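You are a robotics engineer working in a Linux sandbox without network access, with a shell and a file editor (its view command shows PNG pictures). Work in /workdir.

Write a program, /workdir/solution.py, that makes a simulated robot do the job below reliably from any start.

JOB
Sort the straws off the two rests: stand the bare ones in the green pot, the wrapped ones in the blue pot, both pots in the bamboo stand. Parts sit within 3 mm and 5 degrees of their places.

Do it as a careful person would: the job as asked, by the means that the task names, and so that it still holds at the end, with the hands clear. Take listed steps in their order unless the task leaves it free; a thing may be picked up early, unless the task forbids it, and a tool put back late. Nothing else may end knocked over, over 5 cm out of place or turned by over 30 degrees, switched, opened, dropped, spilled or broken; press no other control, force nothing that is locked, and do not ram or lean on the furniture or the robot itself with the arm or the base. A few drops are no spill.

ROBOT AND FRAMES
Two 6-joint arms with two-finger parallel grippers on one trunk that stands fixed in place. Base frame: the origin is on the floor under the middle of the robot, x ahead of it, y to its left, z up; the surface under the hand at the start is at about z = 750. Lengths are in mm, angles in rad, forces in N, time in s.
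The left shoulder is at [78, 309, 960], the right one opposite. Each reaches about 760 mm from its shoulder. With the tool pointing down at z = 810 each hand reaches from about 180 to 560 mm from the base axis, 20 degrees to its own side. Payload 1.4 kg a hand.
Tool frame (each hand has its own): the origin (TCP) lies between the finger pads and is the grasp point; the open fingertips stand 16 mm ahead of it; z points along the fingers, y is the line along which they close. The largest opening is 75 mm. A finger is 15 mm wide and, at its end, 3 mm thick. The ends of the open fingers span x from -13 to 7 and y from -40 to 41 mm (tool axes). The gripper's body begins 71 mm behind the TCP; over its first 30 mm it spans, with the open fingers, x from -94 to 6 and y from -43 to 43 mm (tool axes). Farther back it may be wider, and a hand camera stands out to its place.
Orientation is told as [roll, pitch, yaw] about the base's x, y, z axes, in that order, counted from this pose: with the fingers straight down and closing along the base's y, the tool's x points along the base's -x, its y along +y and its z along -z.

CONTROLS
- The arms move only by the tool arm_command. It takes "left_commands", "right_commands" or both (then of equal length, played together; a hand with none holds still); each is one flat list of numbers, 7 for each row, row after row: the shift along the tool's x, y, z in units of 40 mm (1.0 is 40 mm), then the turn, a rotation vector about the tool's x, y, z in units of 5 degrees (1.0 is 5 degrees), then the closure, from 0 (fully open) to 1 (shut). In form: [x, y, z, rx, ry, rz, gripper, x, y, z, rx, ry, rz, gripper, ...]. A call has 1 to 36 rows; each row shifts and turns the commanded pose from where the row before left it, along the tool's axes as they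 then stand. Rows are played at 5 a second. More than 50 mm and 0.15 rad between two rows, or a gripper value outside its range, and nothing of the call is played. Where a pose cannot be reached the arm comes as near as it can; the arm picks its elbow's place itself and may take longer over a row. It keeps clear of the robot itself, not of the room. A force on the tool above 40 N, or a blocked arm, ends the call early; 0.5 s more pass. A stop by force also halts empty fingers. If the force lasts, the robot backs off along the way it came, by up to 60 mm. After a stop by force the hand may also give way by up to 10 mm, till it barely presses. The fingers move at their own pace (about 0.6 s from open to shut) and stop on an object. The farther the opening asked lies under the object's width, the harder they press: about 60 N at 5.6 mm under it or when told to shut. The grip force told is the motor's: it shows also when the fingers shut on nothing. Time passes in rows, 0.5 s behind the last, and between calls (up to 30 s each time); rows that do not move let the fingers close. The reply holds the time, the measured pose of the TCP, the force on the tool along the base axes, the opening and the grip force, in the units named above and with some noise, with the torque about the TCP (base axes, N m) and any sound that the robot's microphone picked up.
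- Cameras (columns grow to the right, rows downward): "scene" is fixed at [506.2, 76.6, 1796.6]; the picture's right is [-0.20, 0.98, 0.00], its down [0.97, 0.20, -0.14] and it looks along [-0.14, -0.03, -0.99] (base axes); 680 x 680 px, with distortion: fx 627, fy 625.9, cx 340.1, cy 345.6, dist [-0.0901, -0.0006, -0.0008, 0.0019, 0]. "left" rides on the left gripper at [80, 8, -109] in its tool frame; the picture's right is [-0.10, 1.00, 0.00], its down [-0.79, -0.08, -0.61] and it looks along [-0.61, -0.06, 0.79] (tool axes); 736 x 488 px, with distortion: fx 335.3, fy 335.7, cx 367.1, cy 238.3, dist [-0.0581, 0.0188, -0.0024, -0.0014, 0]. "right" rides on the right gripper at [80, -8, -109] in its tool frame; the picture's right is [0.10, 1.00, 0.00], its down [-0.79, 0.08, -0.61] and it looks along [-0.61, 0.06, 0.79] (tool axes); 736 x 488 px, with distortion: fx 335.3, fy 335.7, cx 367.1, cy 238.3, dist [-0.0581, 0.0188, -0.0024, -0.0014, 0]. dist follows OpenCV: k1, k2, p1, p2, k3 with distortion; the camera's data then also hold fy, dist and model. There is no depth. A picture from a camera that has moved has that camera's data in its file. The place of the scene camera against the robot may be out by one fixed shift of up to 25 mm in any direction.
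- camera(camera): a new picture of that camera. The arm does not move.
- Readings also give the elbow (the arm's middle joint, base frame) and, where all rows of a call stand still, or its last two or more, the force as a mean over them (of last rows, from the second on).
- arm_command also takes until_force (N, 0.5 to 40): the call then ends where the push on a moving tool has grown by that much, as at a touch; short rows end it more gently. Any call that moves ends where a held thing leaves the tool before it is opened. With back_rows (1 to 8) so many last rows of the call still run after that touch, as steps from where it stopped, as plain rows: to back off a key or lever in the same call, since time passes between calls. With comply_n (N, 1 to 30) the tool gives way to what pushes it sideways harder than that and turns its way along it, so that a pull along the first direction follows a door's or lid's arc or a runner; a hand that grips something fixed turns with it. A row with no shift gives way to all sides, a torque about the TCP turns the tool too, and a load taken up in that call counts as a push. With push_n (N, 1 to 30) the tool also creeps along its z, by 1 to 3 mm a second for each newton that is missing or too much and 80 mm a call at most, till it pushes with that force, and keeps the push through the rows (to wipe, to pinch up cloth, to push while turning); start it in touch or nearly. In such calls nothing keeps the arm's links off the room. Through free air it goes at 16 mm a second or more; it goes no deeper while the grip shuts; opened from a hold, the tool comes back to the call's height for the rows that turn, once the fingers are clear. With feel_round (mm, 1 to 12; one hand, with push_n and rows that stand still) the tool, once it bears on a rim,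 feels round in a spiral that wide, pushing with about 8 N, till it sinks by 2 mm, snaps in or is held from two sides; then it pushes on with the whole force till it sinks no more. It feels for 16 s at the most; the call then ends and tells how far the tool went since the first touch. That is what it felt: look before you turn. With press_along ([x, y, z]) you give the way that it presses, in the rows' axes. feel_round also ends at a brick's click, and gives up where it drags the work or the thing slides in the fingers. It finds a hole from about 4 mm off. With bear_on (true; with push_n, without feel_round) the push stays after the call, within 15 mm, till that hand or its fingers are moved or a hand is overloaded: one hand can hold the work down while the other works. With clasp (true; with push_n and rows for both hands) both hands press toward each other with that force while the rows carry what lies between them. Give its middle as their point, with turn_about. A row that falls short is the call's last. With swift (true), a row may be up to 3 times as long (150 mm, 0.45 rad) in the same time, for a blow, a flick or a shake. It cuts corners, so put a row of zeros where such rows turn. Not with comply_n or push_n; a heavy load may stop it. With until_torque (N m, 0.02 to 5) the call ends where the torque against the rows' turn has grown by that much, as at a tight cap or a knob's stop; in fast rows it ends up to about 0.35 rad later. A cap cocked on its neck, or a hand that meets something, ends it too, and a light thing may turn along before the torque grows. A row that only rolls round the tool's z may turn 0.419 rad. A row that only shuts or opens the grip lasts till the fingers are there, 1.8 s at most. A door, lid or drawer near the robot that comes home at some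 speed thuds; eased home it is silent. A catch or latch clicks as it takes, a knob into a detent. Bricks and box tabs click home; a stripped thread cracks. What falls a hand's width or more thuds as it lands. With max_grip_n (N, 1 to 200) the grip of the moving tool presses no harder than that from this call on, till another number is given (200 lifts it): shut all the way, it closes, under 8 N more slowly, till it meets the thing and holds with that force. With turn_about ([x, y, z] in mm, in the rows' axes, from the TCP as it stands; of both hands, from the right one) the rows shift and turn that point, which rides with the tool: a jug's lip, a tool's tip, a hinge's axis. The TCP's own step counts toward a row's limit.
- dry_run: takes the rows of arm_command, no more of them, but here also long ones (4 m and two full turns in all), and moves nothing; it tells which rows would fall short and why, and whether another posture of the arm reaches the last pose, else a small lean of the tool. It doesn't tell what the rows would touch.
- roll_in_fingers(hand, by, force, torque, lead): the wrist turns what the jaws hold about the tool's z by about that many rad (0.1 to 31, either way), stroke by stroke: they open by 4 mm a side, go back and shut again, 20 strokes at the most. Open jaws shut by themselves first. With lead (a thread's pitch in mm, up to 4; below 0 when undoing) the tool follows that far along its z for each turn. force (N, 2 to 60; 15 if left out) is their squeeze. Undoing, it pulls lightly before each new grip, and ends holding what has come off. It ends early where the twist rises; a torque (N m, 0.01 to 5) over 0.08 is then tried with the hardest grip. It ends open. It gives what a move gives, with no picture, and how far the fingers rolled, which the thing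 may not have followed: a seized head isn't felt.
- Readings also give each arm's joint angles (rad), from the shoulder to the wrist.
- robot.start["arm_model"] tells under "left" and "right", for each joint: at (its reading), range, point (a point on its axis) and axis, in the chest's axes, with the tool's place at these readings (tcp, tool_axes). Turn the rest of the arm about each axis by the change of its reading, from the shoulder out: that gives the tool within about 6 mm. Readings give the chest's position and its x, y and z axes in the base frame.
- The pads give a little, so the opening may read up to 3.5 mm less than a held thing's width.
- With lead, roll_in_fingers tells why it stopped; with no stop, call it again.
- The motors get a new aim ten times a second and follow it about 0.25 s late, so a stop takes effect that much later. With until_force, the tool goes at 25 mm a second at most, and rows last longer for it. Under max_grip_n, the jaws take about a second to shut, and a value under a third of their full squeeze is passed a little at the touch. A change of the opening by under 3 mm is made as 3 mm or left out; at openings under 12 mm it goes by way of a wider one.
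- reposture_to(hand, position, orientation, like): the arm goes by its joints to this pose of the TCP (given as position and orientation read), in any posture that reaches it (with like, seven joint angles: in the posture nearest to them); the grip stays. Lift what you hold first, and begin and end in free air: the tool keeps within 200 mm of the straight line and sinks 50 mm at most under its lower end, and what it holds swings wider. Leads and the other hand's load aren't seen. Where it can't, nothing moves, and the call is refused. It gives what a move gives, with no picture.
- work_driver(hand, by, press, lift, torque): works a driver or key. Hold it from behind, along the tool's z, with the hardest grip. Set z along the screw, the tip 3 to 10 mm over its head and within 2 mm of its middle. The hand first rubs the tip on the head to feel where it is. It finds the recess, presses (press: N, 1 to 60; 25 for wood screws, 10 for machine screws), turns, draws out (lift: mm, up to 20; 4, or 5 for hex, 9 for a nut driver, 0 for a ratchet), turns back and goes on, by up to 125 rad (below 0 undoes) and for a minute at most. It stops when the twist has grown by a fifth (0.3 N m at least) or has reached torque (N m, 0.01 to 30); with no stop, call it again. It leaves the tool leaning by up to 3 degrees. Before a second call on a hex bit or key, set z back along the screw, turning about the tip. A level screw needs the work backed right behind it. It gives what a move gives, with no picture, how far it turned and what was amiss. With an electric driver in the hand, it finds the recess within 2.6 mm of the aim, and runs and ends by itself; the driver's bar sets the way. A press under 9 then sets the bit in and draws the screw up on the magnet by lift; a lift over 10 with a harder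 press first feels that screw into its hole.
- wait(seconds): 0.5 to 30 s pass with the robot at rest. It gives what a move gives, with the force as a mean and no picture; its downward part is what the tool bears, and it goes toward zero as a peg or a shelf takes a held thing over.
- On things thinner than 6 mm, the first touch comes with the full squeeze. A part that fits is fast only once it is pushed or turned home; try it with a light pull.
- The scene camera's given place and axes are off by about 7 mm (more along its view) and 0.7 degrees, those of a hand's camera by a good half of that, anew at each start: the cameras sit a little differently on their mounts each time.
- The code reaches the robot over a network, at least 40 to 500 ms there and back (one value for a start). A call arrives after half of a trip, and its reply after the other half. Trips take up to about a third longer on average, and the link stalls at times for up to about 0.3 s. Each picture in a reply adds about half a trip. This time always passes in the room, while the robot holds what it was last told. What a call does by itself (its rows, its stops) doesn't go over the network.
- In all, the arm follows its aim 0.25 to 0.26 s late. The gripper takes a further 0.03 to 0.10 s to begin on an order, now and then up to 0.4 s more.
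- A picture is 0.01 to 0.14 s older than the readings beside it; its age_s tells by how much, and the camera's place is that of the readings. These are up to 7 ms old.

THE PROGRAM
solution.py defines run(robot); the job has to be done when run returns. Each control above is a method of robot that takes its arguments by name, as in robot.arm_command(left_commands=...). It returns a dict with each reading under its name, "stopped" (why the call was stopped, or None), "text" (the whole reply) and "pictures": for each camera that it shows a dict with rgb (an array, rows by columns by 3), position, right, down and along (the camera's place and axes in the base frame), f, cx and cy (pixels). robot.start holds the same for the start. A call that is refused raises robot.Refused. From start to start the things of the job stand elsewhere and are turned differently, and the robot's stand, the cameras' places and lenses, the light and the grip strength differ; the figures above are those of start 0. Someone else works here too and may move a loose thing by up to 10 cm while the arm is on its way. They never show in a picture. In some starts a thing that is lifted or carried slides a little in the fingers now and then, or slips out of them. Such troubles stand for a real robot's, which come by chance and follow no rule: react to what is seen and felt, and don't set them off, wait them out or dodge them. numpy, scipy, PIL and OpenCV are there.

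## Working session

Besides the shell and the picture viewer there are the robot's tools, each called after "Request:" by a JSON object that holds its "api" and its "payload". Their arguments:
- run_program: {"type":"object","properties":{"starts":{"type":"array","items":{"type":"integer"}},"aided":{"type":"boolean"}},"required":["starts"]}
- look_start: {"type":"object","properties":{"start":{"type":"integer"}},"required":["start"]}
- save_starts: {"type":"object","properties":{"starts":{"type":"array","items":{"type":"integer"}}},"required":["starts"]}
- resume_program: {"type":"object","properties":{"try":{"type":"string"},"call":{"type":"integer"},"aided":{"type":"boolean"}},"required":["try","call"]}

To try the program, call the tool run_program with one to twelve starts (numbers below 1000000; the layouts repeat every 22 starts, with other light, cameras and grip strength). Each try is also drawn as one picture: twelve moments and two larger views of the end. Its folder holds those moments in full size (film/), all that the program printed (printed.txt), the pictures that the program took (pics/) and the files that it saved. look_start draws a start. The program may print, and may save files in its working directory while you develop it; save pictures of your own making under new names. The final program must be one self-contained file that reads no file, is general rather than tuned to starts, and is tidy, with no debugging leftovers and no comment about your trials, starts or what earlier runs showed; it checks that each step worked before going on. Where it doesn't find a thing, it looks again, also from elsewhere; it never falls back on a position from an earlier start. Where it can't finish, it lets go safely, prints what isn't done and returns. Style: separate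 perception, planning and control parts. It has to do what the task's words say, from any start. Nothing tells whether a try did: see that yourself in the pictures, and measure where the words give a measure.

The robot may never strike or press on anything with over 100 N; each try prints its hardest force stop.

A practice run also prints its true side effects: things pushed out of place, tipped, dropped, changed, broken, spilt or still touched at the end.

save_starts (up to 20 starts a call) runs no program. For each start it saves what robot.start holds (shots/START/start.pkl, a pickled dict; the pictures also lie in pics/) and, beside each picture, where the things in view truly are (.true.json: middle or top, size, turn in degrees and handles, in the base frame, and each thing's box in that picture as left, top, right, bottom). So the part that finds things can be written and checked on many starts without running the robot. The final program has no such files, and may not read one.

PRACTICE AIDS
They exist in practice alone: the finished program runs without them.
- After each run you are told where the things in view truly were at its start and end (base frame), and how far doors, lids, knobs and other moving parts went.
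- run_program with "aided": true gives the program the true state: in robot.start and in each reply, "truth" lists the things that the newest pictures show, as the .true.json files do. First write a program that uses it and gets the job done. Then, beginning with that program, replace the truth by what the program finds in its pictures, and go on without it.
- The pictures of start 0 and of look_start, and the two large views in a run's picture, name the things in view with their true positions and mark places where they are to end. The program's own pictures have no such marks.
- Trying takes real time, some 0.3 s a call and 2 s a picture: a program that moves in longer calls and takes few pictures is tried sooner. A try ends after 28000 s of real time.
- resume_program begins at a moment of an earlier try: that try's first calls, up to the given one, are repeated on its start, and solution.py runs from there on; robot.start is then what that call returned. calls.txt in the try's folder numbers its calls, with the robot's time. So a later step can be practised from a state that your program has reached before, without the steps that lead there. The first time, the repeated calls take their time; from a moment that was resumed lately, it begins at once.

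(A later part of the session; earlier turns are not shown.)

```bash
cd /workdir/dev; cat src/4_planning.py
```

```text
# ============================================================================
# Planning: clearance, routes, viewpoints, grasps and releases
# ============================================================================

STRAW_OPENING = 27.0
# Ways to lead a straw into a pot: its tilt away from the hand (degrees), and how far short of the middle it passes the rim.
SLANTS = ((6, -5), (0, 0), (12, -10), (0, 9), (-4, 18))
EASY_DROP = 70  # how far a straw may fall in its pot before a gentler way is sought
EASY_STRETCH = 750  # how far from an arm's base a pot can be filled with ease
POT_GRIP_HEIGHT = 86.0
POT_STANDOFF = 58.0  # how far behind its grasp the open hand comes down beside a pot
POT_LIFT = Stand.HEIGHT + 15
ROBOT_BODY = (Convex(box((-100, 180), (-420, 420), (780, 900))),
              Convex(box((10, 115), (245, 355), (880, 1020))), Convex(box((10, 115), (-355, -245), (880, 1020))))
NO_LOAD = np.zeros((0, 3))
StrawMove = collections.namedtuple("StrawMove", "straw hand grasp goal drop berth")
PotMove = collections.namedtuple("PotMove", "cost pot place hand hold goal")


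def cloud(solid, spacing):
    """Points spread over a convex solid."""
    first, second = np.triu_indices(len(solid.corners), 1)
    shares = np.linspace(0, 1, 25)[:, None, None]
    points = (solid.corners[first] * shares + solid.corners[second] * (1 - shares)).reshape(-1, 3)
    points = np.vstack([solid.corners, points[solid.distance(points) > -1]])
    kept = np.unique((points / spacing).round(), axis=0, return_index=True)[1]
    return np.vstack([solid.corners, points[kept]])


@functools.lru_cache(maxsize=None)
def hand_cloud(opening):
    return np.vstack([cloud(part, 6) for part in Hand.fingers(opening)]
                     + [cloud(part, 16) for part in (Hand.BODY, Hand.MOTORS, Hand.LENS, Hand.STALK)])


@functools.lru_cache(maxsize=None)
def link_cloud(solid):
    return cloud(solid, 45 if solid is Hand.FOREARM else 24)


def load_cloud(thing, held):
    """Points of a straw or a pot that has that pose in the tool."""
    if isinstance(thing, Straw):
        return apply(held, np.linspace(-thing.half - 4, thing.half + 4, 20)[:, None] * UP)
    return apply(held, rings(*[(Pot.radius(z), z) for z in np.linspace(0, Pot.HEIGHT, 8)]))


def arm_points(hand, joints):
    """A few points along the forearm and the hand, to keep the two arms apart."""
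    _, elbow, wrist, tool = arm_frames(hand.side, joints, hand.state)
    return np.vstack([np.linspace(elbow[:3, 3], wrist[:3, 3], 3), apply(tool, [[-44, 0, -150], [-30, 0, -60], [0, 0, 0]])])


def outward(hand, point):
    """The level direction from the arm's base to a point."""
    return unit((point - arm_base(hand.side)) * [1, 1, 0])


def stretch(hand, point):
    """The level distance from the arm's base."""
    return np.linalg.norm((point - arm_base(hand.side) - hand.state[BASE][:3])[..., :2], axis=-1)


def raised(pose, height):
    return shift(z=height) @ pose


def backed_off(pose, distance):
    """The pose drawn back on the level, against the way that the fingers point."""
    return shift(*(-distance * unit(pose[:3, 2] * [1, 1, 0]))) @ pose


class Room:
    """What one arm has to keep clear of: the things, the robot's body and the other arm in the given postures."""

    def __init__(self, world, hand, opening, load=NO_LOAD, ignore=(), other_postures=()):
        self.hand = hand
        self.points = np.vstack([hand_cloud(round(opening)), load])
        things = [thing for thing in world.things() if not isinstance(thing.parent, Hand) and thing not in ignore]
        things += [Sheaf(pot) for pot in things if isinstance(pot, Pot) and pot.straws]
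        self.solids = [self._entry(thing.pose, part) for thing in things for part in thing.parts]
        self.solids += [self._entry(np.eye(4), part) for part in ROBOT_BODY]
        self.other_arm = [arm_points(world.other(hand), joints) for joints in other_postures]

    @staticmethod
    def _entry(pose, part):
        corners = apply(pose, part.corners)
        return inverse(pose), part, corners.min(0) - 60, corners.max(0) + 60

    def gap_of(self, points):
        """The least distance of the points from the table and the solids, up to 60 mm."""
        gap = min(60.0, points[:, 2].min() - TABLE)
        points = points[points[:, 2] < TABLE + 330]
        for back, part, low, high in self.solids:
            near = points[((points > low) & (points < high)).all(1)]
            if len(near):
                gap = min(gap, part.distance(apply(back, near)).min())
        return gap

    def gap(self, joints):
        tool = arm_frames(self.hand.side, joints, self.hand.state)[3]
        links = [apply(pose, link_cloud(solid)) for pose, solid in self.hand.links(joints)[1:]]
        apart = [np.linalg.norm(arm_points(self.hand, joints)[:, None] - points, axis=-1).min() - 190
                 for points in self.other_arm]
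        return min([self.gap_of(np.vstack([apply(tool, self.points)] + links))] + apart)

    def joints(self, pose):
        return solve_joints(self.hand.side, pose, self.hand.state)

    def reaches(self, pose, spare):
        """Whether the arm would still reach the pose if it lay that much farther out."""
        return self.joints(shift(*(spare * outward(self.hand, pose[:3, 3]))) @ pose) is not None

    def admits(self, poses, margin):
        """Whether the arm reaches all the poses and keeps the margin at each."""
        postures = []
        for pose in poses:
            postures.append(self.joints(pose))
            if postures[-1] is None:
                return False
        return all(self.gap(joints) >= margin for joints in postures)

    def route(self, goal, margin=22.0):
        """Postures that lead from the present one to the goal, or None. Near a tight end the margin tapers off."""
        start = self.hand.joints
        ends = [(joints, self.gap(joints) - 3) for joints in (start, goal)]

        def clear(joints):
            return self.gap(joints) >= min([margin] + [gap + 50 * abs(joints - end).max() for end, gap in ends])

        for vias in self._detours(start, goal):
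            stops = [start] + vias + [goal]
            if all(joints is not None for joints in vias) and all(
                    clear(joints) for first, second in zip(stops, stops[1:])
                    for joints in np.linspace(first, second, 2 + int(abs(second - first).max() / 0.04))[1:]):
                return stops[1:]
        return None

    def _detours(self, start, goal):
        ends = [arm_frames(self.hand.side, joints, self.hand.state)[3] for joints in (start, goal)]
        yield []
        for rise, back in itertools.product((50, 110, 190, 280), (0, 50, 120)):
            lifted = [self.joints(shift(*(rise * UP - back * outward(self.hand, pose[:3, 3]))) @ pose) for pose in ends]
            yield from ([lifted[0]], [lifted[1]], lifted)
        random = np.random.default_rng(0)
        for count in [1] * 120 + [2] * 200:
            yield [self.joints(shift(*random.normal([-40, 0, 100], 90)) @ between(*ends, share))
                   for share in np.sort(random.uniform(size=count))]

    def level_route(self, start, goal, margin=7.0):
        """Poses that lead a load from the start to the goal in straight lines, as low as can be, or None."""
        across = unit(np.cross(UP, goal[:3, 3] - start[:3, 3]))
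        for rise, aside in itertools.product((0, 50, 130, 230), (0, 30, -30, 60, -60, 100, -100, 140, -140)):
            first, last = raised(start, rise), raised(goal, rise)
            stops = [start, first, shift(*(aside * across)) @ between(first, last, 0.5), last, goal]
            poses = [between(a, b, share) for a, b in zip(stops, stops[1:])
                     for share in np.linspace(0, 1, 2 + int(np.linalg.norm(b[:3, 3] - a[:3, 3]) / 12))[1:]]
            if self.admits(poses, margin):
                return [pose for pose, needed in zip(stops[1:], (rise, aside, rise, True)) if needed]
        return None


def viewpoints(room, camera, target, pitches, distances, swings=(0, 20, -20, 40, -40)):
    """Postures in which the hand's camera shows the target between the fingers, the preferred first."""
    heading = bearing(outward(room.hand, target))
    for swing, distance, pitch in itertools.product(swings, distances, pitches):
        pose = tool_pose(target, heading - room.hand.side * swing * DEG, pitch * DEG)
        pose = pose @ shift(*-(camera.state[:3, 3] + distance * np.array([-np.sin(21 * DEG), 0, np.cos(21 * DEG)])))
        if room.admits([pose], 35):
            yield room.joints(pose)


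def above(grasp, height):
    """A pose on the way to a straw: straight down at the last, before that along the leaning fingers."""
    return raised(backed_off(grasp, max(height - 12, 0) * max(-grasp[2, 0], 0) / abs(grasp[2, 2])), height)


def straw_view(grasp):
    """From here the hand's camera shows the straw that it is about to grasp."""
    return raised(grasp @ shift(35), 65)


def straw_grasps(world, hand, straw, spare):
    """Grasps near the end of a lying straw that will be its top, the preferred first."""
    room = Room(world, hand, STRAW_OPENING, ignore=[straw])
    options = [(0.8 * abs(lean - 2) + abs(stub - 23), way, stub, lean * DEG) for way in (1, -1)
               for stub in (14, 18, 22, 27, 32, 42, 48, 56, 64, 80) for lean in range(-10, 40, 5)]
    for _, way, stub, lean in sorted(options):
        axis = way * straw.axis
        centred = tool_pose(straw.place + (straw.half - stub) * axis, bearing(axis), lean + np.arcsin(axis[2]))
        if not room.reaches(centred, spare):
            continue
        lying_low = centred[2, 3] < TABLE + 14
        for depth in (8.0, 11.0, 13.0, 14.5) if lying_low else (5.0, 8.0):
            pose = centred @ shift(1, 0, -depth)
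            if room.admits([pose], -1.5 if lying_low else 3) and room.admits(
                    [above(pose, 12), above(pose, 30), above(pose, 60), straw_view(pose)], 3):
                yield pose
                break


def footward(held):
    """For a straw with that pose in the tool: the way to its foot, and the tool's pitch at which it lies level."""
    down = held[:3, 2] * np.sign(held[0, 2])
    return down, np.arctan2(-down[2], down[0])


class Insertion:
    """The way of a held straw into a pot: from clear above it, through the mouth, down to the release."""

    def __init__(self, straw, held, sheaf, slant, heading, drop):
        (tilt, short), (down, lean) = slant, footward(held)
        pose = tool_pose(np.zeros(3), heading, np.pi / 2 + lean - tilt * DEG)
        axis, foot = -pose[:3, :3] @ down, apply(pose, held[:3, 3] + straw.half * down)
        passage = sheaf.place + Pot.HEIGHT * UP - ring(short, 0.0, [heading])[0]
        self.descent = [shift(*(passage + axis * z / axis[2] - foot)) @ pose
                        for z in np.linspace(12, Pot.FLOOR + drop - Pot.HEIGHT, 6)]
        self.mouth, self.release, self.drop = self.descent[0], self.descent[-1], drop
        self.clear = raised(self.mouth, sheaf.top - Pot.HEIGHT)
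        self.away = raised(backed_off(self.release, 45), 35)


def plan_insertion(world, hand, straw, held, pot, spare):
    """The way into the pot that lets a straw with that pose in the tool fall the least, or None."""
    room, sheaf = Room(world, hand, STRAW_OPENING, ignore=[straw, pot]), Sheaf(pot, straw)
    heading, margin = bearing(outward(hand, pot.place)), 3 + spare / 5

    def spares_pot(way):
        return all(min(pot.distance(points).min(), sheaf.distance(points).min()) >= margin
                   for points in (apply(pose, room.points) for pose in way.descent[::-1]))

    options = []
    for rank, slant in enumerate(SLANTS):
        drop = next((drop for drop in range(38, int(112 - spare), 6)
                     if spares_pot(Insertion(straw, held, sheaf, slant, heading, drop))), None)
        if drop is not None:
            options += [(5 * rank + 0.3 * abs(swing) + 0.5 * drop, slant, heading + swing * DEG, drop)
                        for swing in range(-45, 46, 15)]
    for _, *choice in sorted(options):
        way = Insertion(straw, held, sheaf, *choice)
        if room.reaches(way.clear, spare) and room.admits([way.release, way.mouth, way.clear, way.away], margin + 4):
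            return way
    return None


def nearest_first(hands, point):
    return sorted(hands, key=lambda hand: stretch(hand, point))


def plan_direct(world, straw, pot, hands, spare):
    """A move that stands the straw in the pot, or None."""
    for hand in nearest_first(hands, straw.place):
        for grasp in straw_grasps(world, hand, straw, spare / 2):
            way = plan_insertion(world, hand, straw, inverse(grasp) @ straw.pose, pot, spare)
            if way is not None:
                return StrawMove(straw, hand, grasp, way.release, way.drop, None)
    return None


@contextlib.contextmanager
def supposing(thing, pose):
    """Plan for a while as if the thing had that pose."""
    state, parent = thing.state, thing.parent
    thing.state, thing.parent = pose, None
    try:
        yield
    finally:
        thing.state, thing.parent = state, parent


def berths(world, hand, straw, drawn=1.0):
    """Free notches for the straw, as (rest, pose), with the straw drawn toward the arm; the nearest first."""
    options = []
    for rest in world.all(Rest):
        taken = [other.state[0, 3] for other in world.all(Straw) if other.parent is rest and other is not straw]
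        slide = drawn * np.sign(apply(inverse(rest.pose), arm_base(hand.side))[1]) * (straw.half - rest.RIB_OFFSET - 6)
        options += [(rest, rest.pose @ rest.notch_pose(notch, slide))
                    for notch in rest.NOTCHES if all(abs(notch - other) > 10 for other in taken)]
    return sorted(options, key=lambda option: stretch(hand, option[1][:3, 3]))


def resting_places(world, hand, straw):
    """Every place where a held straw could be put down: the notches, then free spots of the table."""
    for drawn in (1.0, 0.5, 0.0, -0.5):
        yield from berths(world, hand, straw, drawn)
    room, near = Room(world, hand, STRAW_OPENING), world.all(Stand)[0].place[0] + 40
    spots = box(np.arange(near, near + 250, 40), np.arange(-480, 481, 40), (TABLE + 17,))
    for spot in sorted(spots, key=lambda spot: stretch(hand, spot)):
        pose = shift(*spot) @ turn("z", bearing(outward(hand, spot))) @ turn("y", np.pi / 2)
        if room.gap_of(load_cloud(straw, pose)) > 16:
            yield None, pose


def laying(room, held, target):
    """The tool's pose at which a straw with that pose in the tool lies at the target, or None."""
    for way in (1, -1):
        pose = tool_pose(np.zeros(3), bearing(way * target[:3, 2]), footward(held)[1])
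        pose = shift(*(target[:3, 3] - apply(pose, held[:3, 3]))) @ pose
        if room.admits([pose, above(pose, 12), above(pose, 30), above(pose, 60)], 3):
            return pose
    return None


def plan_straw(world, straw, pot, hands, spare):
    """The direct move of a straw or, if it would then fall far, a move to a better notch first; or None."""
    best = plan_direct(world, straw, pot, hands, spare)
    for hand in nearest_first(hands, straw.place):
        if best is not None and best.drop <= EASY_DROP:
            break
        room = Room(world, hand, STRAW_OPENING, ignore=[straw])
        grasps = list(itertools.islice(straw_grasps(world, hand, straw, spare / 2), 40))
        for rest, pose in berths(world, hand, straw)[:6] if grasps else []:
            with supposing(straw, pose):
                then = plan_direct(world, straw, pot, [hand], spare + 4)
            if then is not None and (best is None or then.drop < best.drop - 15):
                goals = ((grasp, laying(room, inverse(grasp) @ straw.pose, pose)) for grasp in grasps)
                best = next((StrawMove(straw, hand, grasp, goal, then.drop, (rest, pose))
                             for grasp, goal in goals if goal is not None), best)
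    return best


def choose_straw(world, straws, pot, busy):
    """The next move: strays first, then the easy straws of the hand that is at work; or None."""
    hands = list(world.hands.values())

    def order(straw):
        hand = nearest_first(hands, straw.place)[0]
        return straw.tries > 1, straw.parent is not None, hand is not busy, stretch(hand, straw.place)

    straws = sorted(straws, key=order)
    fresh = itertools.takewhile(lambda straw: straw.parent is not None and straw.tries <= 1, straws)
    direct = (plan_direct(world, straw, pot, hands, 10) for straw in fresh)
    easy = (move for move in direct if move is not None and move.drop <= EASY_DROP)
    others = (plan_straw(world, straw, pot, hands, 10) for straw in straws)
    return next((move for move in itertools.chain(easy, others) if move is not None), None)


def pot_grip(pitch):
    """The pose of a pot in a tool that holds it from the side."""
    return inverse(tool_pose([-8, 0, POT_GRIP_HEIGHT], 0, pitch))


def pot_hold(held, place, heading):
    """The tool's pose at which a pot with that pose in the tool stands upright at the place."""
    grip = inverse(held)
    return shift(*place) @ turn("z", heading - bearing(grip[:3, 2])) @ grip


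def pot_approach(hold):
    """The poses by which the open hand comes to a pot; it leaves by the same."""
    return [raised(backed_off(hold, POT_STANDOFF + 20), 90), raised(backed_off(hold, POT_STANDOFF), 40),
            backed_off(hold, POT_STANDOFF)]


def pot_holds(world, hand, pot, held, place, margin):
    """Holds of the pot at a place that have a free way in and out, as (cost, pose), the freest first."""
    room = Room(world, hand, FULL_OPENING, ignore=[pot])
    options = []
    for swing in range(-64, 65, 8):
        hold = pot_hold(held, place, bearing(outward(hand, place)) + swing * DEG)
        poses = [hold, raised(hold, TABLE + POT_LIFT - place[2]), backed_off(hold, POT_STANDOFF / 2)] + pot_approach(hold)
        if room.reaches(hold, margin) and room.admits(poses, margin):
            gap = min(room.gap(room.joints(pose)) for pose in poses)
            options.append((0.08 * abs(swing) - min(gap, 16), hold))
    return sorted(options, key=lambda option: option[0])


def plan_carry(world, hand, pot, held, start, place, margin):
    """The way of a lifted pot to above the place, as (cost, route, hold at the place), or None."""
    room = Room(world, hand, 2 * Pot.radius(POT_GRIP_HEIGHT), load_cloud(pot, held), ignore=[pot])
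    for cost, hold in pot_holds(world, hand, pot, held, place, margin)[:3]:
        route = room.level_route(start, raised(hold, TABLE + POT_LIFT - place[2]), margin)
        if route is not None:
            return cost + len(route) + 0.05 * (max(pose[2, 3] for pose in route) - start[2, 3]), route, hold
    return None


def plan_pot(world, pot, places):
    """The best way to bring the pot to the first of the places that it can go to, or None."""
    picks = []
    for hand, pitch in itertools.product(world.hands.values(), (70, 67, 64, 60)):
        held = pot_grip(pitch * DEG)
        picks += [(cost + 1.2 * (70 - pitch) + 0.04 * stretch(hand, pot.place), hand, held, hold)
                  for cost, hold in pot_holds(world, hand, pot, held, pot.place, 5)[:1]]
    for place in places:
        options = []
        for cost, hand, held, hold in sorted(picks, key=lambda pick: pick[0])[:5]:
            carry = plan_carry(world, hand, pot, held, raised(hold, TABLE + POT_LIFT - pot.place[2]), place, 5)
            if carry is not None:
                options.append(PotMove(cost + carry[0], pot, place, hand, hold, carry[2]))
        if options:
            return min(options, key=lambda move: move.cost)
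    return None


def filling_places(world, pot):
    """Other free places on the table within easy reach of both arms and out of the hands' way, with their costs."""
    stand = world.all(Stand)[0]
    places = box(np.arange(stand.place[0], 730, 12), np.arange(-240, 241, 12), (TABLE,))
    farthest = np.max([stretch(hand, places) for hand in world.hands.values()], axis=0)
    gaps = [thing.distance(places + 3 * UP) - Pot.RIM_RADIUS for thing in world.all((Stand, Rest))]
    gaps += [np.linalg.norm((places - other.place)[:, :2], axis=1) - 108 for other in world.all(Pot) if other is not pot]
    gaps += [straw.distance(places + 22 * UP) - 95 for straw in world.all(Straw) if not isinstance(straw.parent, Hand)]
    gap, way = np.min(gaps, axis=0), np.linalg.norm(places - pot.place, axis=1)
    costs = 0.5 * way + np.maximum(farthest - 680, 0) - 3 * np.minimum(gap, 50)
    free = (farthest < EASY_STRETCH - 20) & (gap > 12) & (way > 25)
    return sorted(zip(costs[free], places[free]), key=lambda option: option[0])


def plan_staging(world, pots):
    """A move of one of the pots to a filling place that leaves a good one for the other, or None."""
    for pot in pots:
        options, places = [], []
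        for cost, place in filling_places(world, pot):
            with supposing(pot, shift(*place)):
                others = [filling_places(world, other) for other in pots if other is not pot]
            if all(others):
                options.append((cost + sum(later[0][0] for later in others), place))
        for _, place in sorted(options, key=lambda option: option[0]):
            if all(np.linalg.norm(place - other) > 30 for other in places):
                places.append(place)
        move = plan_pot(world, pot, places[:12])
        if move is not None:
            return move
    return None


def plan_seating(world, places):
    """The move of that pot to its place which best leaves a way for the other, or None."""
    options = []
    for pot, place in places.items():
        move = plan_pot(world, pot, [place])
        if move is not None:
            with supposing(pot, shift(*place)):
                later = [plan_pot(world, other, [places[other]]) for other in places if other is not pot]
            options.append((move.cost + sum(1000 if after is None else after.cost for after in later), move))
    return min(options, key=lambda option: option[0], default=(0, None))[1]
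```

```bash
cd /workdir/dev; cat src/5_control.py; sed -n 1,260p src/6_task.py
```

```text
# ============================================================================
# Control: moving the arms and working the grippers
# ============================================================================


class Trouble(Exception):
    """A step did not work out."""


class Arm:
    """Turns true poses into rows of arm_command, and closes the loop on the readings."""

    def __init__(self, robot, world, name):
        self.robot, self.world, self.name = robot, world, name
        self.hand, self.camera = world.hands[name], world.cameras[name]
        self.command = read_pose(robot.start, name)
        self.opening = FULL_OPENING  # as commanded

    def play(self, poses, **options):
        """Send commanded poses, one to a row; raise Trouble if the robot stops early."""
        for first in range(0, len(poses), 36):
            rows = []
            for pose in poses[first:first + 36]:
                twist = to_twist(inverse(self.command) @ pose)
                rows += [*(twist[3:] / 40), *(twist[:3] / (5 * DEG)), 1 - self.opening / FULL_OPENING]
                self.command = pose
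            try:
                reply = self.robot.arm_command(**{self.name + "_commands": [float(x) for x in rows]}, **options)
                fault = reply["stopped"] or "leant on" in reply["text"] and "it touched something"
            except self.robot.Refused as refusal:
                reply, fault = self.robot.wait(seconds=0.5), refusal
            self.world.note(reply)
            measured = read_pose(reply, self.name)
            lag = to_twist(inverse(measured) @ self.command)
            if fault or np.linalg.norm(lag[3:]) > 10 or np.linalg.norm(lag[:3]) > 3 * DEG:
                self.command = measured
            if fault:
                raise Trouble(f"the {self.name} arm stopped: {fault}")

    def _commanded(self, joints):
        return arm_frames(self.hand.side, joints)[3]

    @staticmethod
    def _shares(first, second, pace):
        """Shares of a stretch, easing in and out, with about the pace in mm to a row."""
        twist = to_twist(inverse(first) @ second)
        count = int(np.ceil(max(np.linalg.norm(twist[3:]), 330 * np.linalg.norm(twist[:3])) / pace)) + 1
        even = np.arange(1, count + 1) / count
        return (even + even * even * (3 - 2 * even)) / 2

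    def travel(self, postures, pace=28.0):
        """Go through the postures, straight in joint space."""
        poses, start = [], ideal_joints(self.hand.side, self.command)
        start = self.hand.joints if start is None else start
        for goal in postures:
            shares = self._shares(self._commanded(start), self._commanded(goal), pace)
            while True:
                stretch = [self._commanded(start + share * (goal - start)) for share in shares]
                steps = np.array([to_twist(inverse(a) @ b) for a, b in zip([self._commanded(start)] + stretch, stretch)])
                if np.linalg.norm(steps[:, 3:], axis=1).max() < 44 and np.linalg.norm(steps[:, :3], axis=1).max() < 0.135:
                    break
                shares = np.interp(np.linspace(0, len(shares), len(shares) + 4)[1:], np.arange(len(shares) + 1), np.r_[0, shares])
            poses += stretch + stretch[-1:]
            start = goal
        self.play(poses)

    def glide(self, *goals, pace=16.0, **options):
        """Move the tool in straight lines through true poses, keeping the present lead of the command."""
        lead = inverse(self._commanded(self.hand.joints)) @ self.command
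        poses, start = [], self.command
        for goal in goals:
            joints = solve_joints(self.hand.side, goal, self.hand.state, margin=0.0)
            if joints is None:
                raise Trouble(f"the {self.name} arm cannot reach its goal")
            end = self._commanded(joints) @ lead
            poses += [between(start, end, share) for share in self._shares(start, end, pace)] + [end]
            start = end
        self.play(poses, **options)

    def miss(self, goal):
        """How far the tool truly is from a pose: shift along the tool's axes and turn."""
        twist = to_twist(inverse(self.hand.pose) @ goal)
        return twist[3:], np.linalg.norm(twist[:3])

    def settle(self, goal, tolerance):
        """Correct the tool's pose until it is within the tolerance; never push on against something."""
        for attempt in range(4):
            offset, angle = self.miss(goal)
            if (abs(offset) < tolerance).all() and angle < 1.5 * DEG:
                break
            if attempt > 1 and np.linalg.norm(offset) > 6:
                raise Trouble(f"the {self.name} arm is held back")
            self.glide(goal)

    def open(self, opening):
        self.opening = opening
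        self.play([self.command] * 3)

    def shut(self, opening, force):
        self.opening = opening
        self.play([self.command] * 5, max_grip_n=force)

    def holds(self, thing):
        low, high = (5.5, 10.0) if isinstance(thing, Straw) else (50.0, 73.0)
        return self.opening < low < self.hand.opening < high


class Crew:
    """Both arms and the cameras: pictures, moves through free air, and taking stock of the things."""

    def __init__(self, robot):
        self.robot, self.world = robot, World(robot.start)
        self.arms = {hand: Arm(robot, self.world, name) for name, hand in self.world.hands.items()}
        self.start_view = View(robot.start["pictures"]["scene"], self.world.cameras["scene"])
        self.start_cover = cover(self.world, self.start_view)
        self.baseline = None
        self.lost = {False: 0, True: 0}  # bare and wrapped straws whose place is not known
        self.given_up = dict(self.lost)  # those of them that the hands' cameras have sought in vain

    def view(self, name):
        return View(self.robot.camera(camera=name)["pictures"][name], self.world.cameras[name])

    def look(self, name, *needed):
        """Fit the estimate to a new picture, and check that all things are in their places."""
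        view = self.view(name)
        self.verify(self.world.observe(view), needed)
        return view

    def verify(self, shares, needed):
        """Seek the things that a view missed with the scene camera. Raise Trouble if one has gone from its place."""
        doubtful = [thing for thing, share in shares.items() if share < FOUND and not isinstance(thing.parent, Hand)
                    and (thing in needed or not isinstance(thing, Straw))]
        second = self.world.observe(self.view("scene")) if doubtful else {}
        for thing in doubtful:
            if second.get(thing, thing not in needed) < FOUND:
                raise Trouble(f"the {thing.name} is not where it was")

    def regard(self, arm, observer, thing, slip, target):
        """Measure with both hands' cameras how a thing lies in the fingers, and where its target is."""
        self.check_grip(arm, thing)
        shares = fit_held(self.world, [self.view(arm.name), self.view(observer.name)], thing, slip)
        self.verify(shares, [target])

    def check_grip(self, arm, thing):
        if not arm.holds(thing):
            raise Trouble(f"the {thing.name} slipped out of the {arm.name} hand")

    def room(self, arm, *later):
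        """The room of an arm as it is now, and with the other arm in some later poses."""
        other, thing = self.world.other(arm.hand), self.world.held(arm.hand)
        postures = [other.joints] + [solve_joints(other.side, pose, other.state, margin=0.0) for pose in later]
        return Room(self.world, arm.hand, max(arm.hand.opening, arm.opening),
                    NO_LOAD if thing is None else load_cloud(thing, thing.state),
                    other_postures=[joints for joints in postures if joints is not None])

    def move(self, arm, pose):
        self.assume(arm, solve_joints(arm.hand.side, pose, arm.hand.state, margin=0.0))

    def assume(self, arm, posture):
        route = None if posture is None else self.room(arm).route(posture)
        if route is None:
            raise Trouble(f"the {arm.name} arm has no free way")
        arm.travel(route)

    def park(self, arm):
        side = arm.hand.side
        posture = ideal_joints(side, tool_pose([250, side * 560, 1020], side * 55 * DEG, 10 * DEG))
        if abs(posture - arm.hand.joints).max() > 0.1:
            self.assume(arm, posture)

    def watch(self, worker, target, *poses):
        """Set the other arm where it sees the target and is out of the way of the worker's poses."""
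        arm = self.arms[self.world.other(worker.hand)]
        arm.opening = FULL_OPENING
        posture = next(viewpoints(self.room(arm, *poses), arm.camera, target, (45, 35, 55), (440, 500, 570),
                                  (25, 40, 10, 55)), None)
        if posture is None:
            self.park(arm)
        elif abs(posture - arm.hand.joints).max() > 0.1:
            self.assume(arm, posture)
        return arm

    def visit(self, arm, target, pitches, distances, swings=(0, 20, -20, 40, -40)):
        """A view of the target by the arm's camera, or None if there is no place for it."""
        posture = next(viewpoints(self.room(arm), arm.camera, target, pitches, distances, swings), None)
        if posture is None:
            return None
        self.assume(arm, posture)
        return self.view(arm.name)

    def tour(self):
        """Views of the table from both hands, each of which goes back to its parking place."""
        for arm in self.arms.values():
            for x, y in ((450, 330), (450, 60), (650, 60), (650, 330)):
                view = self.visit(arm, np.array([x, arm.hand.side * y, TABLE]), (10, 25, 40), (360, 420))
                if view is not None:
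                    yield view
            self.park(arm)

    def calibrate(self):
        """Measure each hand camera's mount by its fingers, which stay sharp in a mean of pictures from several poses."""
        for arm in self.arms.values():
            pictures, side = [self.view(arm.name).lens], arm.hand.side
            for y, z, heading, pitch in ((330, 1040, 0, 35), (480, 1060, 30, 60)):
                self.move(arm, tool_pose([380, side * y, z], side * heading * DEG, pitch * DEG))
                pictures.append(self.view(arm.name).lens)
            self.park(arm)
            pictures.append(self.view(arm.name).lens)
            mean = dict(pictures[0], rgb=np.mean([picture["rgb"] for picture in pictures], axis=0))
            fingers = self.world.add(Fingers("fingers", np.eye(4), arm.hand), np.zeros(6))
            self.world.observe(View(mean, arm.camera), [fingers])
            self.world.remove(fingers)

    def find(self, thing, scene):
        """Seek a stand, a rest or a pot near its last place, on the whole table, and then with the hands' cameras."""
        areas = [WORK_AREA]
        if thing in self.world.bodies:
            areas.insert(0, [(value - 130, value + 130) for value in thing.place[:2]])
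        if not (any(locate(self.world, scene, thing, area) for area in areas)
                or any(locate(self.world, view, thing) for view in self.tour())):
            raise Trouble(f"the {thing.name} cannot be found")

    def survey(self):
        """Find all things, tell the pots by their colour, and learn the errors of both arms on the way."""
        world, scene = self.world, self.view("scene")
        for kind, name, count in ((Stand, "stand", 1), (Rest, "rest", 2)):
            while len(world.all(kind)) < count:
                self.find(kind(name, None), scene)
        while sum(pot.colour is not None or not pot.tried for pot in world.all(Pot)) < 2:
            self.find(Pot("pot", None), scene)
        self.list_straws(scene)
        hidden = cover(world, scene, clutter(world))
        self.baseline = Baseline(scene, hidden)
        self.baseline.extend(self.start_view, hidden | self.start_cover)
        for arm in self.arms.values():
            rest = min(world.all(Rest), key=lambda rest: stretch(arm.hand, rest.place))
            stand, pots = world.all(Stand)[0], np.mean([pot.place for pot in world.all(Pot)[-2:]], axis=0) + 60 * UP
            for target, pitches, distances in ((rest.place, (5, 15, 25), (330, 380)), (stand.place, (10, 20), (330, 380)),
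                                               (pots, (40,), (400, 450)), (stand.place, (45,), (380, 420))):
                view = self.visit(arm, target, pitches, distances)
                if view is not None:
                    name_pots(world, view, world.observe(view))
            self.park(arm)
        for pot in world.all(Pot):
            pot.tried = True
        if not {GREEN, BLUE} <= {pot.colour for pot in world.all(Pot)}:
            raise Trouble("the green and the blue pot are not both in sight")

    def list_straws(self, view):
        """Bring the straws on the rests in line with what the view shows in each notch."""
        world = self.world
        for rest in world.all(Rest):
            for notch, content in zip(rest.NOTCHES, notch_contents(world, view, rest)):
                known = [straw for straw in world.all(Straw) if straw.parent is rest and abs(straw.state[0, 3] - notch) < 10]
                if content is None or known and known[0].name.startswith(content):
                    continue
                for straw in known:
                    self.lose(straw)
                if content != "empty":
                    self.enter(world.add(Straw(content == "wrapped", rest.notch_pose(notch), rest), IN_NOTCH))
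        shares = world.observe(view)
        for straw in world.all(Straw):
            if not isinstance(straw.parent, Hand) and shares.get(straw, 1) < FOUND:
                self.lose(straw)

    def lose(self, straw):
        self.world.remove(straw)
        self.lost[straw.wrapped] += 1

    def enter(self, straw):
        self.lost[straw.wrapped] = max(self.lost[straw.wrapped] - 1, 0)

    def take_stock(self):
        """Park the arms, find whatever has moved, and seek the straws that are not in a notch or a pot."""
        world = self.world
        for arm in sorted(self.arms.values(), key=lambda arm: arm.hand.place[2]):
            self.park(arm)
        scene = self.view("scene")
        standing = [thing for thing in world.all((Stand, Rest, Pot)) if not isinstance(thing.parent, Hand)]
        shares = world.observe(scene, standing)
        for thing in standing:
            if shares.get(thing, 0) < 0.6:
                for straw in [straw for straw in world.all(Straw) if straw.parent is thing]:
                    self.lose(straw)
                self.find(thing, scene)
        self.list_straws(scene)
        for wrapped in (False, True) if self.baseline else ():
            self.seek_strays(scene, wrapped)
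            for view in self.tour() if self.lost[wrapped] > self.given_up[wrapped] else ():
                world.observe(view)
                self.list_straws(view)
                self.seek_strays(view, wrapped)
                if not self.lost[wrapped]:
                    break
            self.given_up[wrapped] = self.lost[wrapped]
        if self.baseline and not any(self.lost.values()):
            self.baseline.extend(scene, cover(world, scene, clutter(world)))

    def seek_strays(self, view, wrapped):
        for score, straw in list(self.baseline.strays(self.world, view, wrapped)):
            if score < (STRAY_HINT if self.lost[wrapped] else STRAY_PLAIN):
                break
            self.world.put(straw, straw.state, spread((5, 5, 2), (3, 3, 12)), source=view.camera)
            if self.confirm(straw):
                self.enter(straw)
            else:
                self.world.remove(straw)

    def confirm(self, straw):
        """Look at a stray straw from two sides, to learn how it lies and whether it is one at all."""
        arm = self.arms[nearest_first(self.arms, straw.place)[0]]
        self.park(self.arms[self.world.other(arm.hand)])
        shares = []
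        for way in (1, -1):
            view = self.visit(arm, straw.place, (10, 25, 40), (270, 330, 400), way * np.array([35, 20, 5]))
            if view is not None:
                shares.append(self.world.observe(view).get(straw, 0))
                fit_lengthwise(self.world, view, straw, 45)
        self.park(arm)
        return bool(shares) and np.mean(shares) > FOUND and straw.ends()[:, 2].min() > TABLE - 5


# ============================================================================
# The task
# ============================================================================

STRAW_WATCH = 125 * UP  # the other hand looks this far above a pot's foot, to see both the pot and the straw
SAME_TROUBLES, ALL_TROUBLES = 3, 25


class Job(Crew):
    """The steps of the job. Each checks its result, and can be begun anew after a trouble."""

    def __init__(self, robot):
        super().__init__(robot)
        self.busy = None  # the hand that last handled a straw
        self.troubles = collections.Counter()
        self.shaken = False  # whether there was a trouble since stock was last taken

    def pot_for(self, wrapped):
        return next(pot for pot in self.world.all(Pot) if pot.colour == (BLUE if wrapped else GREEN))

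    def fill(self, wrapped):
        """Stand all straws of one kind in their pot."""
        world, pot = self.world, self.pot_for(wrapped)
        for arm in self.arms.values():
            if isinstance(world.held(arm.hand), Straw):
                self.deliver(arm, world.held(arm.hand))
        self.arrange()
        for _ in range(40):
            straws = [straw for straw in world.all(Straw) if straw.wrapped == wrapped]
            if not straws:
                self.take_stock()
                if not any(straw.wrapped == wrapped for straw in world.all(Straw)):
                    return
                continue
            move = choose_straw(world, straws, pot, self.busy)
            if move is None:
                self.make_way(straws[0], pot)
            else:
                self.sort(move, pot)

    def arrange(self):
        """Bring pots that have straws to take within easy reach of both arms."""
        world = self.world
        pots = sorted((self.pot_for(wrapped) for wrapped in (False, True)), key=lambda pot: -pot.place[0])
        for _ in range(3):
```

```bash
cd /workdir/dev; sed -n 261,540p src/6_task.py
```

```text
            far = [pot for pot in pots if max(stretch(hand, pot.place) for hand in self.arms) > EASY_STRETCH
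                   and any(self.pot_for(straw.wrapped) is pot for straw in world.all(Straw))]
            move = far and (plan_staging(world, far) or plan_staging(world, [pot for pot in pots if pot not in far] + far))
            if not move:
                return
            self.move_pot(move)

    def make_way(self, straw, pot):
        """Move the pot that is in the way of a straw, or else the one that cannot be reached with it."""
        near = [other for other in self.world.all(Pot) if other.colour and straw.distance(other.place[None])[0] < 150]
        move = next(filter(None, (plan_staging(self.world, [other]) for other in near + [pot])), None)
        if move is not None:
            self.move_pot(move)
        raise Trouble(f"a {straw.name} was out of reach")

    def sort(self, move, pot):
        world, straw, arm = self.world, move.straw, self.arms[move.hand]
        self.busy, arm.opening = arm.hand, STRAW_OPENING
        straw.tries += 1
        self.watch(arm, pot.place + STRAW_WATCH, straw_view(move.grasp), move.goal)
        self.move(arm, straw_view(move.grasp))
        fit_lengthwise(world, self.look(arm.name, straw, straw.parent), straw, 20)
        move = plan_straw(world, straw, pot, [arm.hand], 5)
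        if move is None:
            raise Trouble(f"a {straw.name} cannot be grasped")
        self.take_straw(arm, straw, move.grasp)
        if move.berth is None:
            self.deliver(arm, straw)
        else:
            self.lay(arm, straw, move.berth)

    def take_straw(self, arm, straw, grasp):
        self.move(arm, above(grasp, 30))
        arm.glide(above(grasp, 17), pace=10)
        arm.settle(above(grasp, 17), (3, 1, 3))
        arm.glide(grasp, pace=8)
        arm.settle(grasp, (2.5, 1.5, 1.5))
        arm.shut(5.0, 8)
        if not arm.holds(straw):
            raise Trouble(f"the grasp of a {straw.name} failed")
        self.world.put(straw, arm.hand.pose @ pinched(inverse(arm.hand.pose) @ straw.pose), IN_FINGERS, arm.hand)
        arm.glide(above(grasp, 12), above(grasp, 60), pace=14)
        self.check_grip(arm, straw)

    def deliver(self, arm, straw):
        """Stand a held straw in its pot; put it down again if that cannot be done."""
        world, pot = self.world, self.pot_for(straw.wrapped)
        for attempt in range(4):
            way = plan_insertion(world, arm.hand, straw, straw.state, pot, 0)
            if way is None:
                self.lay(arm, straw)
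                raise Trouble(f"the {pot.name} is out of reach")
            offset, angle = arm.miss(way.clear)
            if attempt and np.linalg.norm(offset) < 30 and angle < 10 * DEG:
                break
            observer = self.watch(arm, pot.place + STRAW_WATCH, way.clear, way.release)
            self.move(arm, way.clear)
            self.regard(arm, observer, straw, SLIP_OF_STRAW, pot)
        try:
            arm.glide(way.mouth, way.release, pace=18)
            if arm.holds(straw):
                self.regard(arm, observer, straw, SLIP_OF_STRAW / 2, pot)
                if not enters(straw, pot):
                    raise Trouble(f"a {straw.name} missed the {pot.name}")
        except Trouble:
            arm.glide(way.mouth, way.clear)
            raise
        slipped = not arm.holds(straw)
        arm.open(STRAW_OPENING)
        world.remove(straw)
        pot.straws.append(straw)
        world.loosen(pot, NUDGE)
        arm.glide(way.away)
        if slipped:
            raise Trouble(f"a {straw.name} slipped out over the {pot.name}")

    def lay(self, arm, straw, *berth):
        """Lay a held straw in the berth, or else in the first place that the arm can reach with it."""
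        world, room = self.world, Room(self.world, arm.hand, STRAW_OPENING)
        for rest, target in itertools.chain(berth, resting_places(world, arm.hand, straw)):
            pose, frame = laying(room, straw.state, target), rest or world.all(Stand)[0]
            if pose is not None:
                local = inverse(frame.pose) @ target
                self.move(arm, above(pose, 30))
                self.check_grip(arm, straw)
                world.loosen(straw, SLIP_OF_STRAW / 3)
                self.look(arm.name, rest)
                pose = laying(room, straw.state, frame.pose @ local)
            if pose is not None:
                arm.settle(above(pose, 12), (2, 1, 3))
                arm.glide(raised(pose, 1), pace=8)
                self.check_grip(arm, straw)
                arm.open(STRAW_OPENING)
                world.put(straw, frame.pose @ local, IN_NOTCH, rest)
                arm.glide(above(pose, 12), above(pose, 45))
                if rest is None:
                    self.lose(straw)
                return
        raise Trouble(f"there is no place for the {straw.name}")

    def seats(self):
        return dict(zip((self.pot_for(False), self.pot_for(True)), self.world.all(Stand)[0].holes()))

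    def seat(self):
        """Stand both pots in the holes; one that sits too near its hole's wall is set a second time."""
        self.unload()
        for _ in range(6):
            places = {pot: hole for pot, hole in self.seats().items() if not sits(pot, hole, 2.3 if pot.sets < 2 else 3)}
            if not places:
                return
            move = plan_seating(self.world, places)
            if move is None:
                raise Trouble("no hand can bring a pot to the stand")
            self.move_pot(move)
            move.pot.sets += 1

    def move_pot(self, move):
        arm, pot, origin = self.arms[move.hand], move.pot, move.pot.place.copy()
        arm.opening = FULL_OPENING
        observer = self.watch(arm, move.place + 50 * UP, move.hold, move.goal, *pot_approach(move.goal))
        self.take_pot(arm, pot, move.hold)
        try:
            self.bring_pot(arm, observer, pot, move.place)
        except Trouble:
            if pot.parent is arm.hand and arm.holds(pot):
                self.bring_pot(arm, observer, pot, origin)
            raise

    def take_pot(self, arm, pot, hold):
        world, relative = self.world, shift(*-pot.place) @ hold
        self.move(arm, pot_approach(hold)[0])
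        self.look(arm.name, pot)
        arm.glide(*pot_approach(shift(*pot.place) @ relative)[1:])
        self.look(arm.name, pot)
        hold = shift(*pot.place) @ relative
        arm.settle(backed_off(hold, POT_STANDOFF), (2, 0.8, 2))
        arm.glide(backed_off(hold, 28), pace=8)
        arm.settle(backed_off(hold, 28), (2, 0.8, 2))
        arm.glide(hold, pace=8)
        arm.settle(hold, (2.5, 1.5, 2.5))
        arm.shut(0.0, 4)
        if not arm.holds(pot):
            raise Trouble(f"the grasp of the {pot.name} failed")
        world.put(pot, arm.hand.pose @ pinched(inverse(arm.hand.pose) @ pot.pose), IN_FINGERS, arm.hand)
        pot.squeeze = arm.hand.opening / (2 * pot.radius(POT_GRIP_HEIGHT))

    def bring_pot(self, arm, observer, pot, place):
        """Carry a held pot low to the place, set it down and draw back."""
        lifted = raised(arm.hand.pose, max(TABLE + POT_LIFT - pot.place[2], 0))
        arm.glide(lifted, pace=8)
        arm.settle(lifted, 3)
        self.check_grip(arm, pot)
        carry = plan_carry(self.world, arm.hand, pot, pot.state, lifted, place, 2)
        if carry is None:
            raise Trouble(f"there is no way for the {pot.name}")
        arm.glide(*carry[1], pace=12)
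        self.lower_pot(arm, observer, pot, place, bearing(carry[2][:3, 2]))
        arm.open(FULL_OPENING)
        self.set_free(pot)
        way_out = pot_approach(arm.hand.pose)
        arm.glide(*way_out[:0:-1], pace=10)
        self.look(arm.name, pot)
        self.look(observer.name, pot)
        self.move(arm, way_out[0])

    def lower_pot(self, arm, observer, pot, place, heading):
        """Lower a held pot in steps, centring it by sight before each, until it is seen to stand at the place."""
        stand, in_stand = self.world.all(Stand)[0], place[2] > TABLE + 4
        for _ in range(3):
            self.regard(arm, observer, pot, SLIP_OF_POT, stand)
            for height in (27, 9, -1) if in_stand else (9, -1):
                if in_stand:
                    place = min(stand.holes(), key=lambda hole: np.linalg.norm(hole - place))
                hold = pot_hold(pot.state, place, heading)
                arm.settle(raised(hold, pot.place[2] - place[2]), (1.2, 0.7, 1.2))
                arm.glide(raised(hold, height), pace=6)
                self.regard(arm, observer, pot, SLIP_OF_POT / 3, stand)
                if in_stand and pot.place[2] > place[2] + height + 5:
                    break
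            else:
                if sits(pot, place, 4 if in_stand else 15):
                    return
            arm.glide(raised(arm.hand.pose, TABLE + POT_LIFT - pot.place[2]), pace=8)
        raise Trouble(f"the {pot.name} does not go down into its place")

    def set_free(self, pot, fall=0.0):
        self.world.put(pot, raised(pot.pose, -fall), spread((1.5, 1.5, 0), (2, 2, 2)), source=self.world.all(Stand)[0])
        pot.squeeze = 1.0

    def unload(self):
        """Put down the straws that the hands still hold."""
        for hand, arm in self.arms.items():
            if isinstance(self.world.held(hand), Straw):
                self.lay(arm, self.world.held(hand))

    def free_hands(self):
        """Note what has left the hands, set a held pot down, and draw the hands out from among the things."""
        world = self.world
        for hand, arm in self.arms.items():
            thing = world.held(hand)
            if isinstance(thing, Straw) and not arm.holds(thing):
                self.lose(thing)
            elif isinstance(thing, Pot):
                fall, held = thing.place[2] - ground_height(world, thing.place), arm.holds(thing)
                if held:
                    with contextlib.suppress(Trouble):
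                        arm.glide(raised(hand.pose, -fall), pace=6)
                self.set_free(thing, 0 if held else fall)
            if world.held(hand) is None and arm.opening < STRAW_OPENING:
                arm.open(FULL_OPENING if hand.opening > STRAW_OPENING or isinstance(thing, Pot) else STRAW_OPENING)
            if hand.place[2] < TABLE + 60:
                arm.glide(raised(hand.pose, 12), above(hand.pose, 50), pace=10)
            elif any(pot.distance(hand.place[None])[0] < 10 for pot in world.all(Pot)):
                arm.glide(*pot_approach(hand.pose)[:0:-1], pace=10)

    def persist(self, step, *arguments):
        """Try a step until it works, or until a trouble keeps coming back with no headway. Tell whether it worked."""
        while True:
            try:
                if self.shaken:
                    self.free_hands()
                    self.take_stock()
                    self.shaken = False
                step(*arguments)
                return True
            except Trouble as trouble:
                print("Trouble:", trouble)
                case = str(trouble), sum(len(pot.straws) for pot in self.world.all(Pot))
                self.troubles[case] += 1
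                self.shaken = True
                if self.troubles[case] >= SAME_TROUBLES or sum(self.troubles.values()) >= ALL_TROUBLES:
                    return False

    def stand_down(self):
        """Leave nothing in the hands, and park them."""
        for step in [self.free_hands, self.unload] + [functools.partial(self.park, arm) for arm in self.arms.values()]:
            try:
                step()
            except Trouble as trouble:
                print("Trouble:", trouble)

    def faults(self):
        """What is not done, in words."""
        faults = [f"a {straw.name} is not in its pot" for straw in self.world.all(Straw)]
        faults += [f"{count} {Straw(wrapped, None).name}(s) not found" for wrapped, count in self.lost.items() if count]
        return faults + [f"the {pot.name} is not in the stand" for pot, hole in self.seats().items() if not sits(pot, hole, 3)]

    def work(self):
        """Do the job, and once more whatever the last look shows to be undone. Tell what is still not done."""
        self.persist(self.calibrate)
        if not self.persist(self.survey):
            return ["the things of the job were not all found"]
        for _ in range(2):
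            for wrapped in (False, True):
                if not self.persist(self.fill, wrapped):
                    self.stand_down()
            self.persist(self.seat)
            if not self.persist(self.take_stock):
                return self.faults() + ["the result could not be checked"]
            if not self.faults():
                break
        return self.faults()


def run(robot):
    job = Job(robot)
    faults = job.work()
    job.stand_down()
    print("Not done: " + "; ".join(faults) + "." if faults else "Done.")
```

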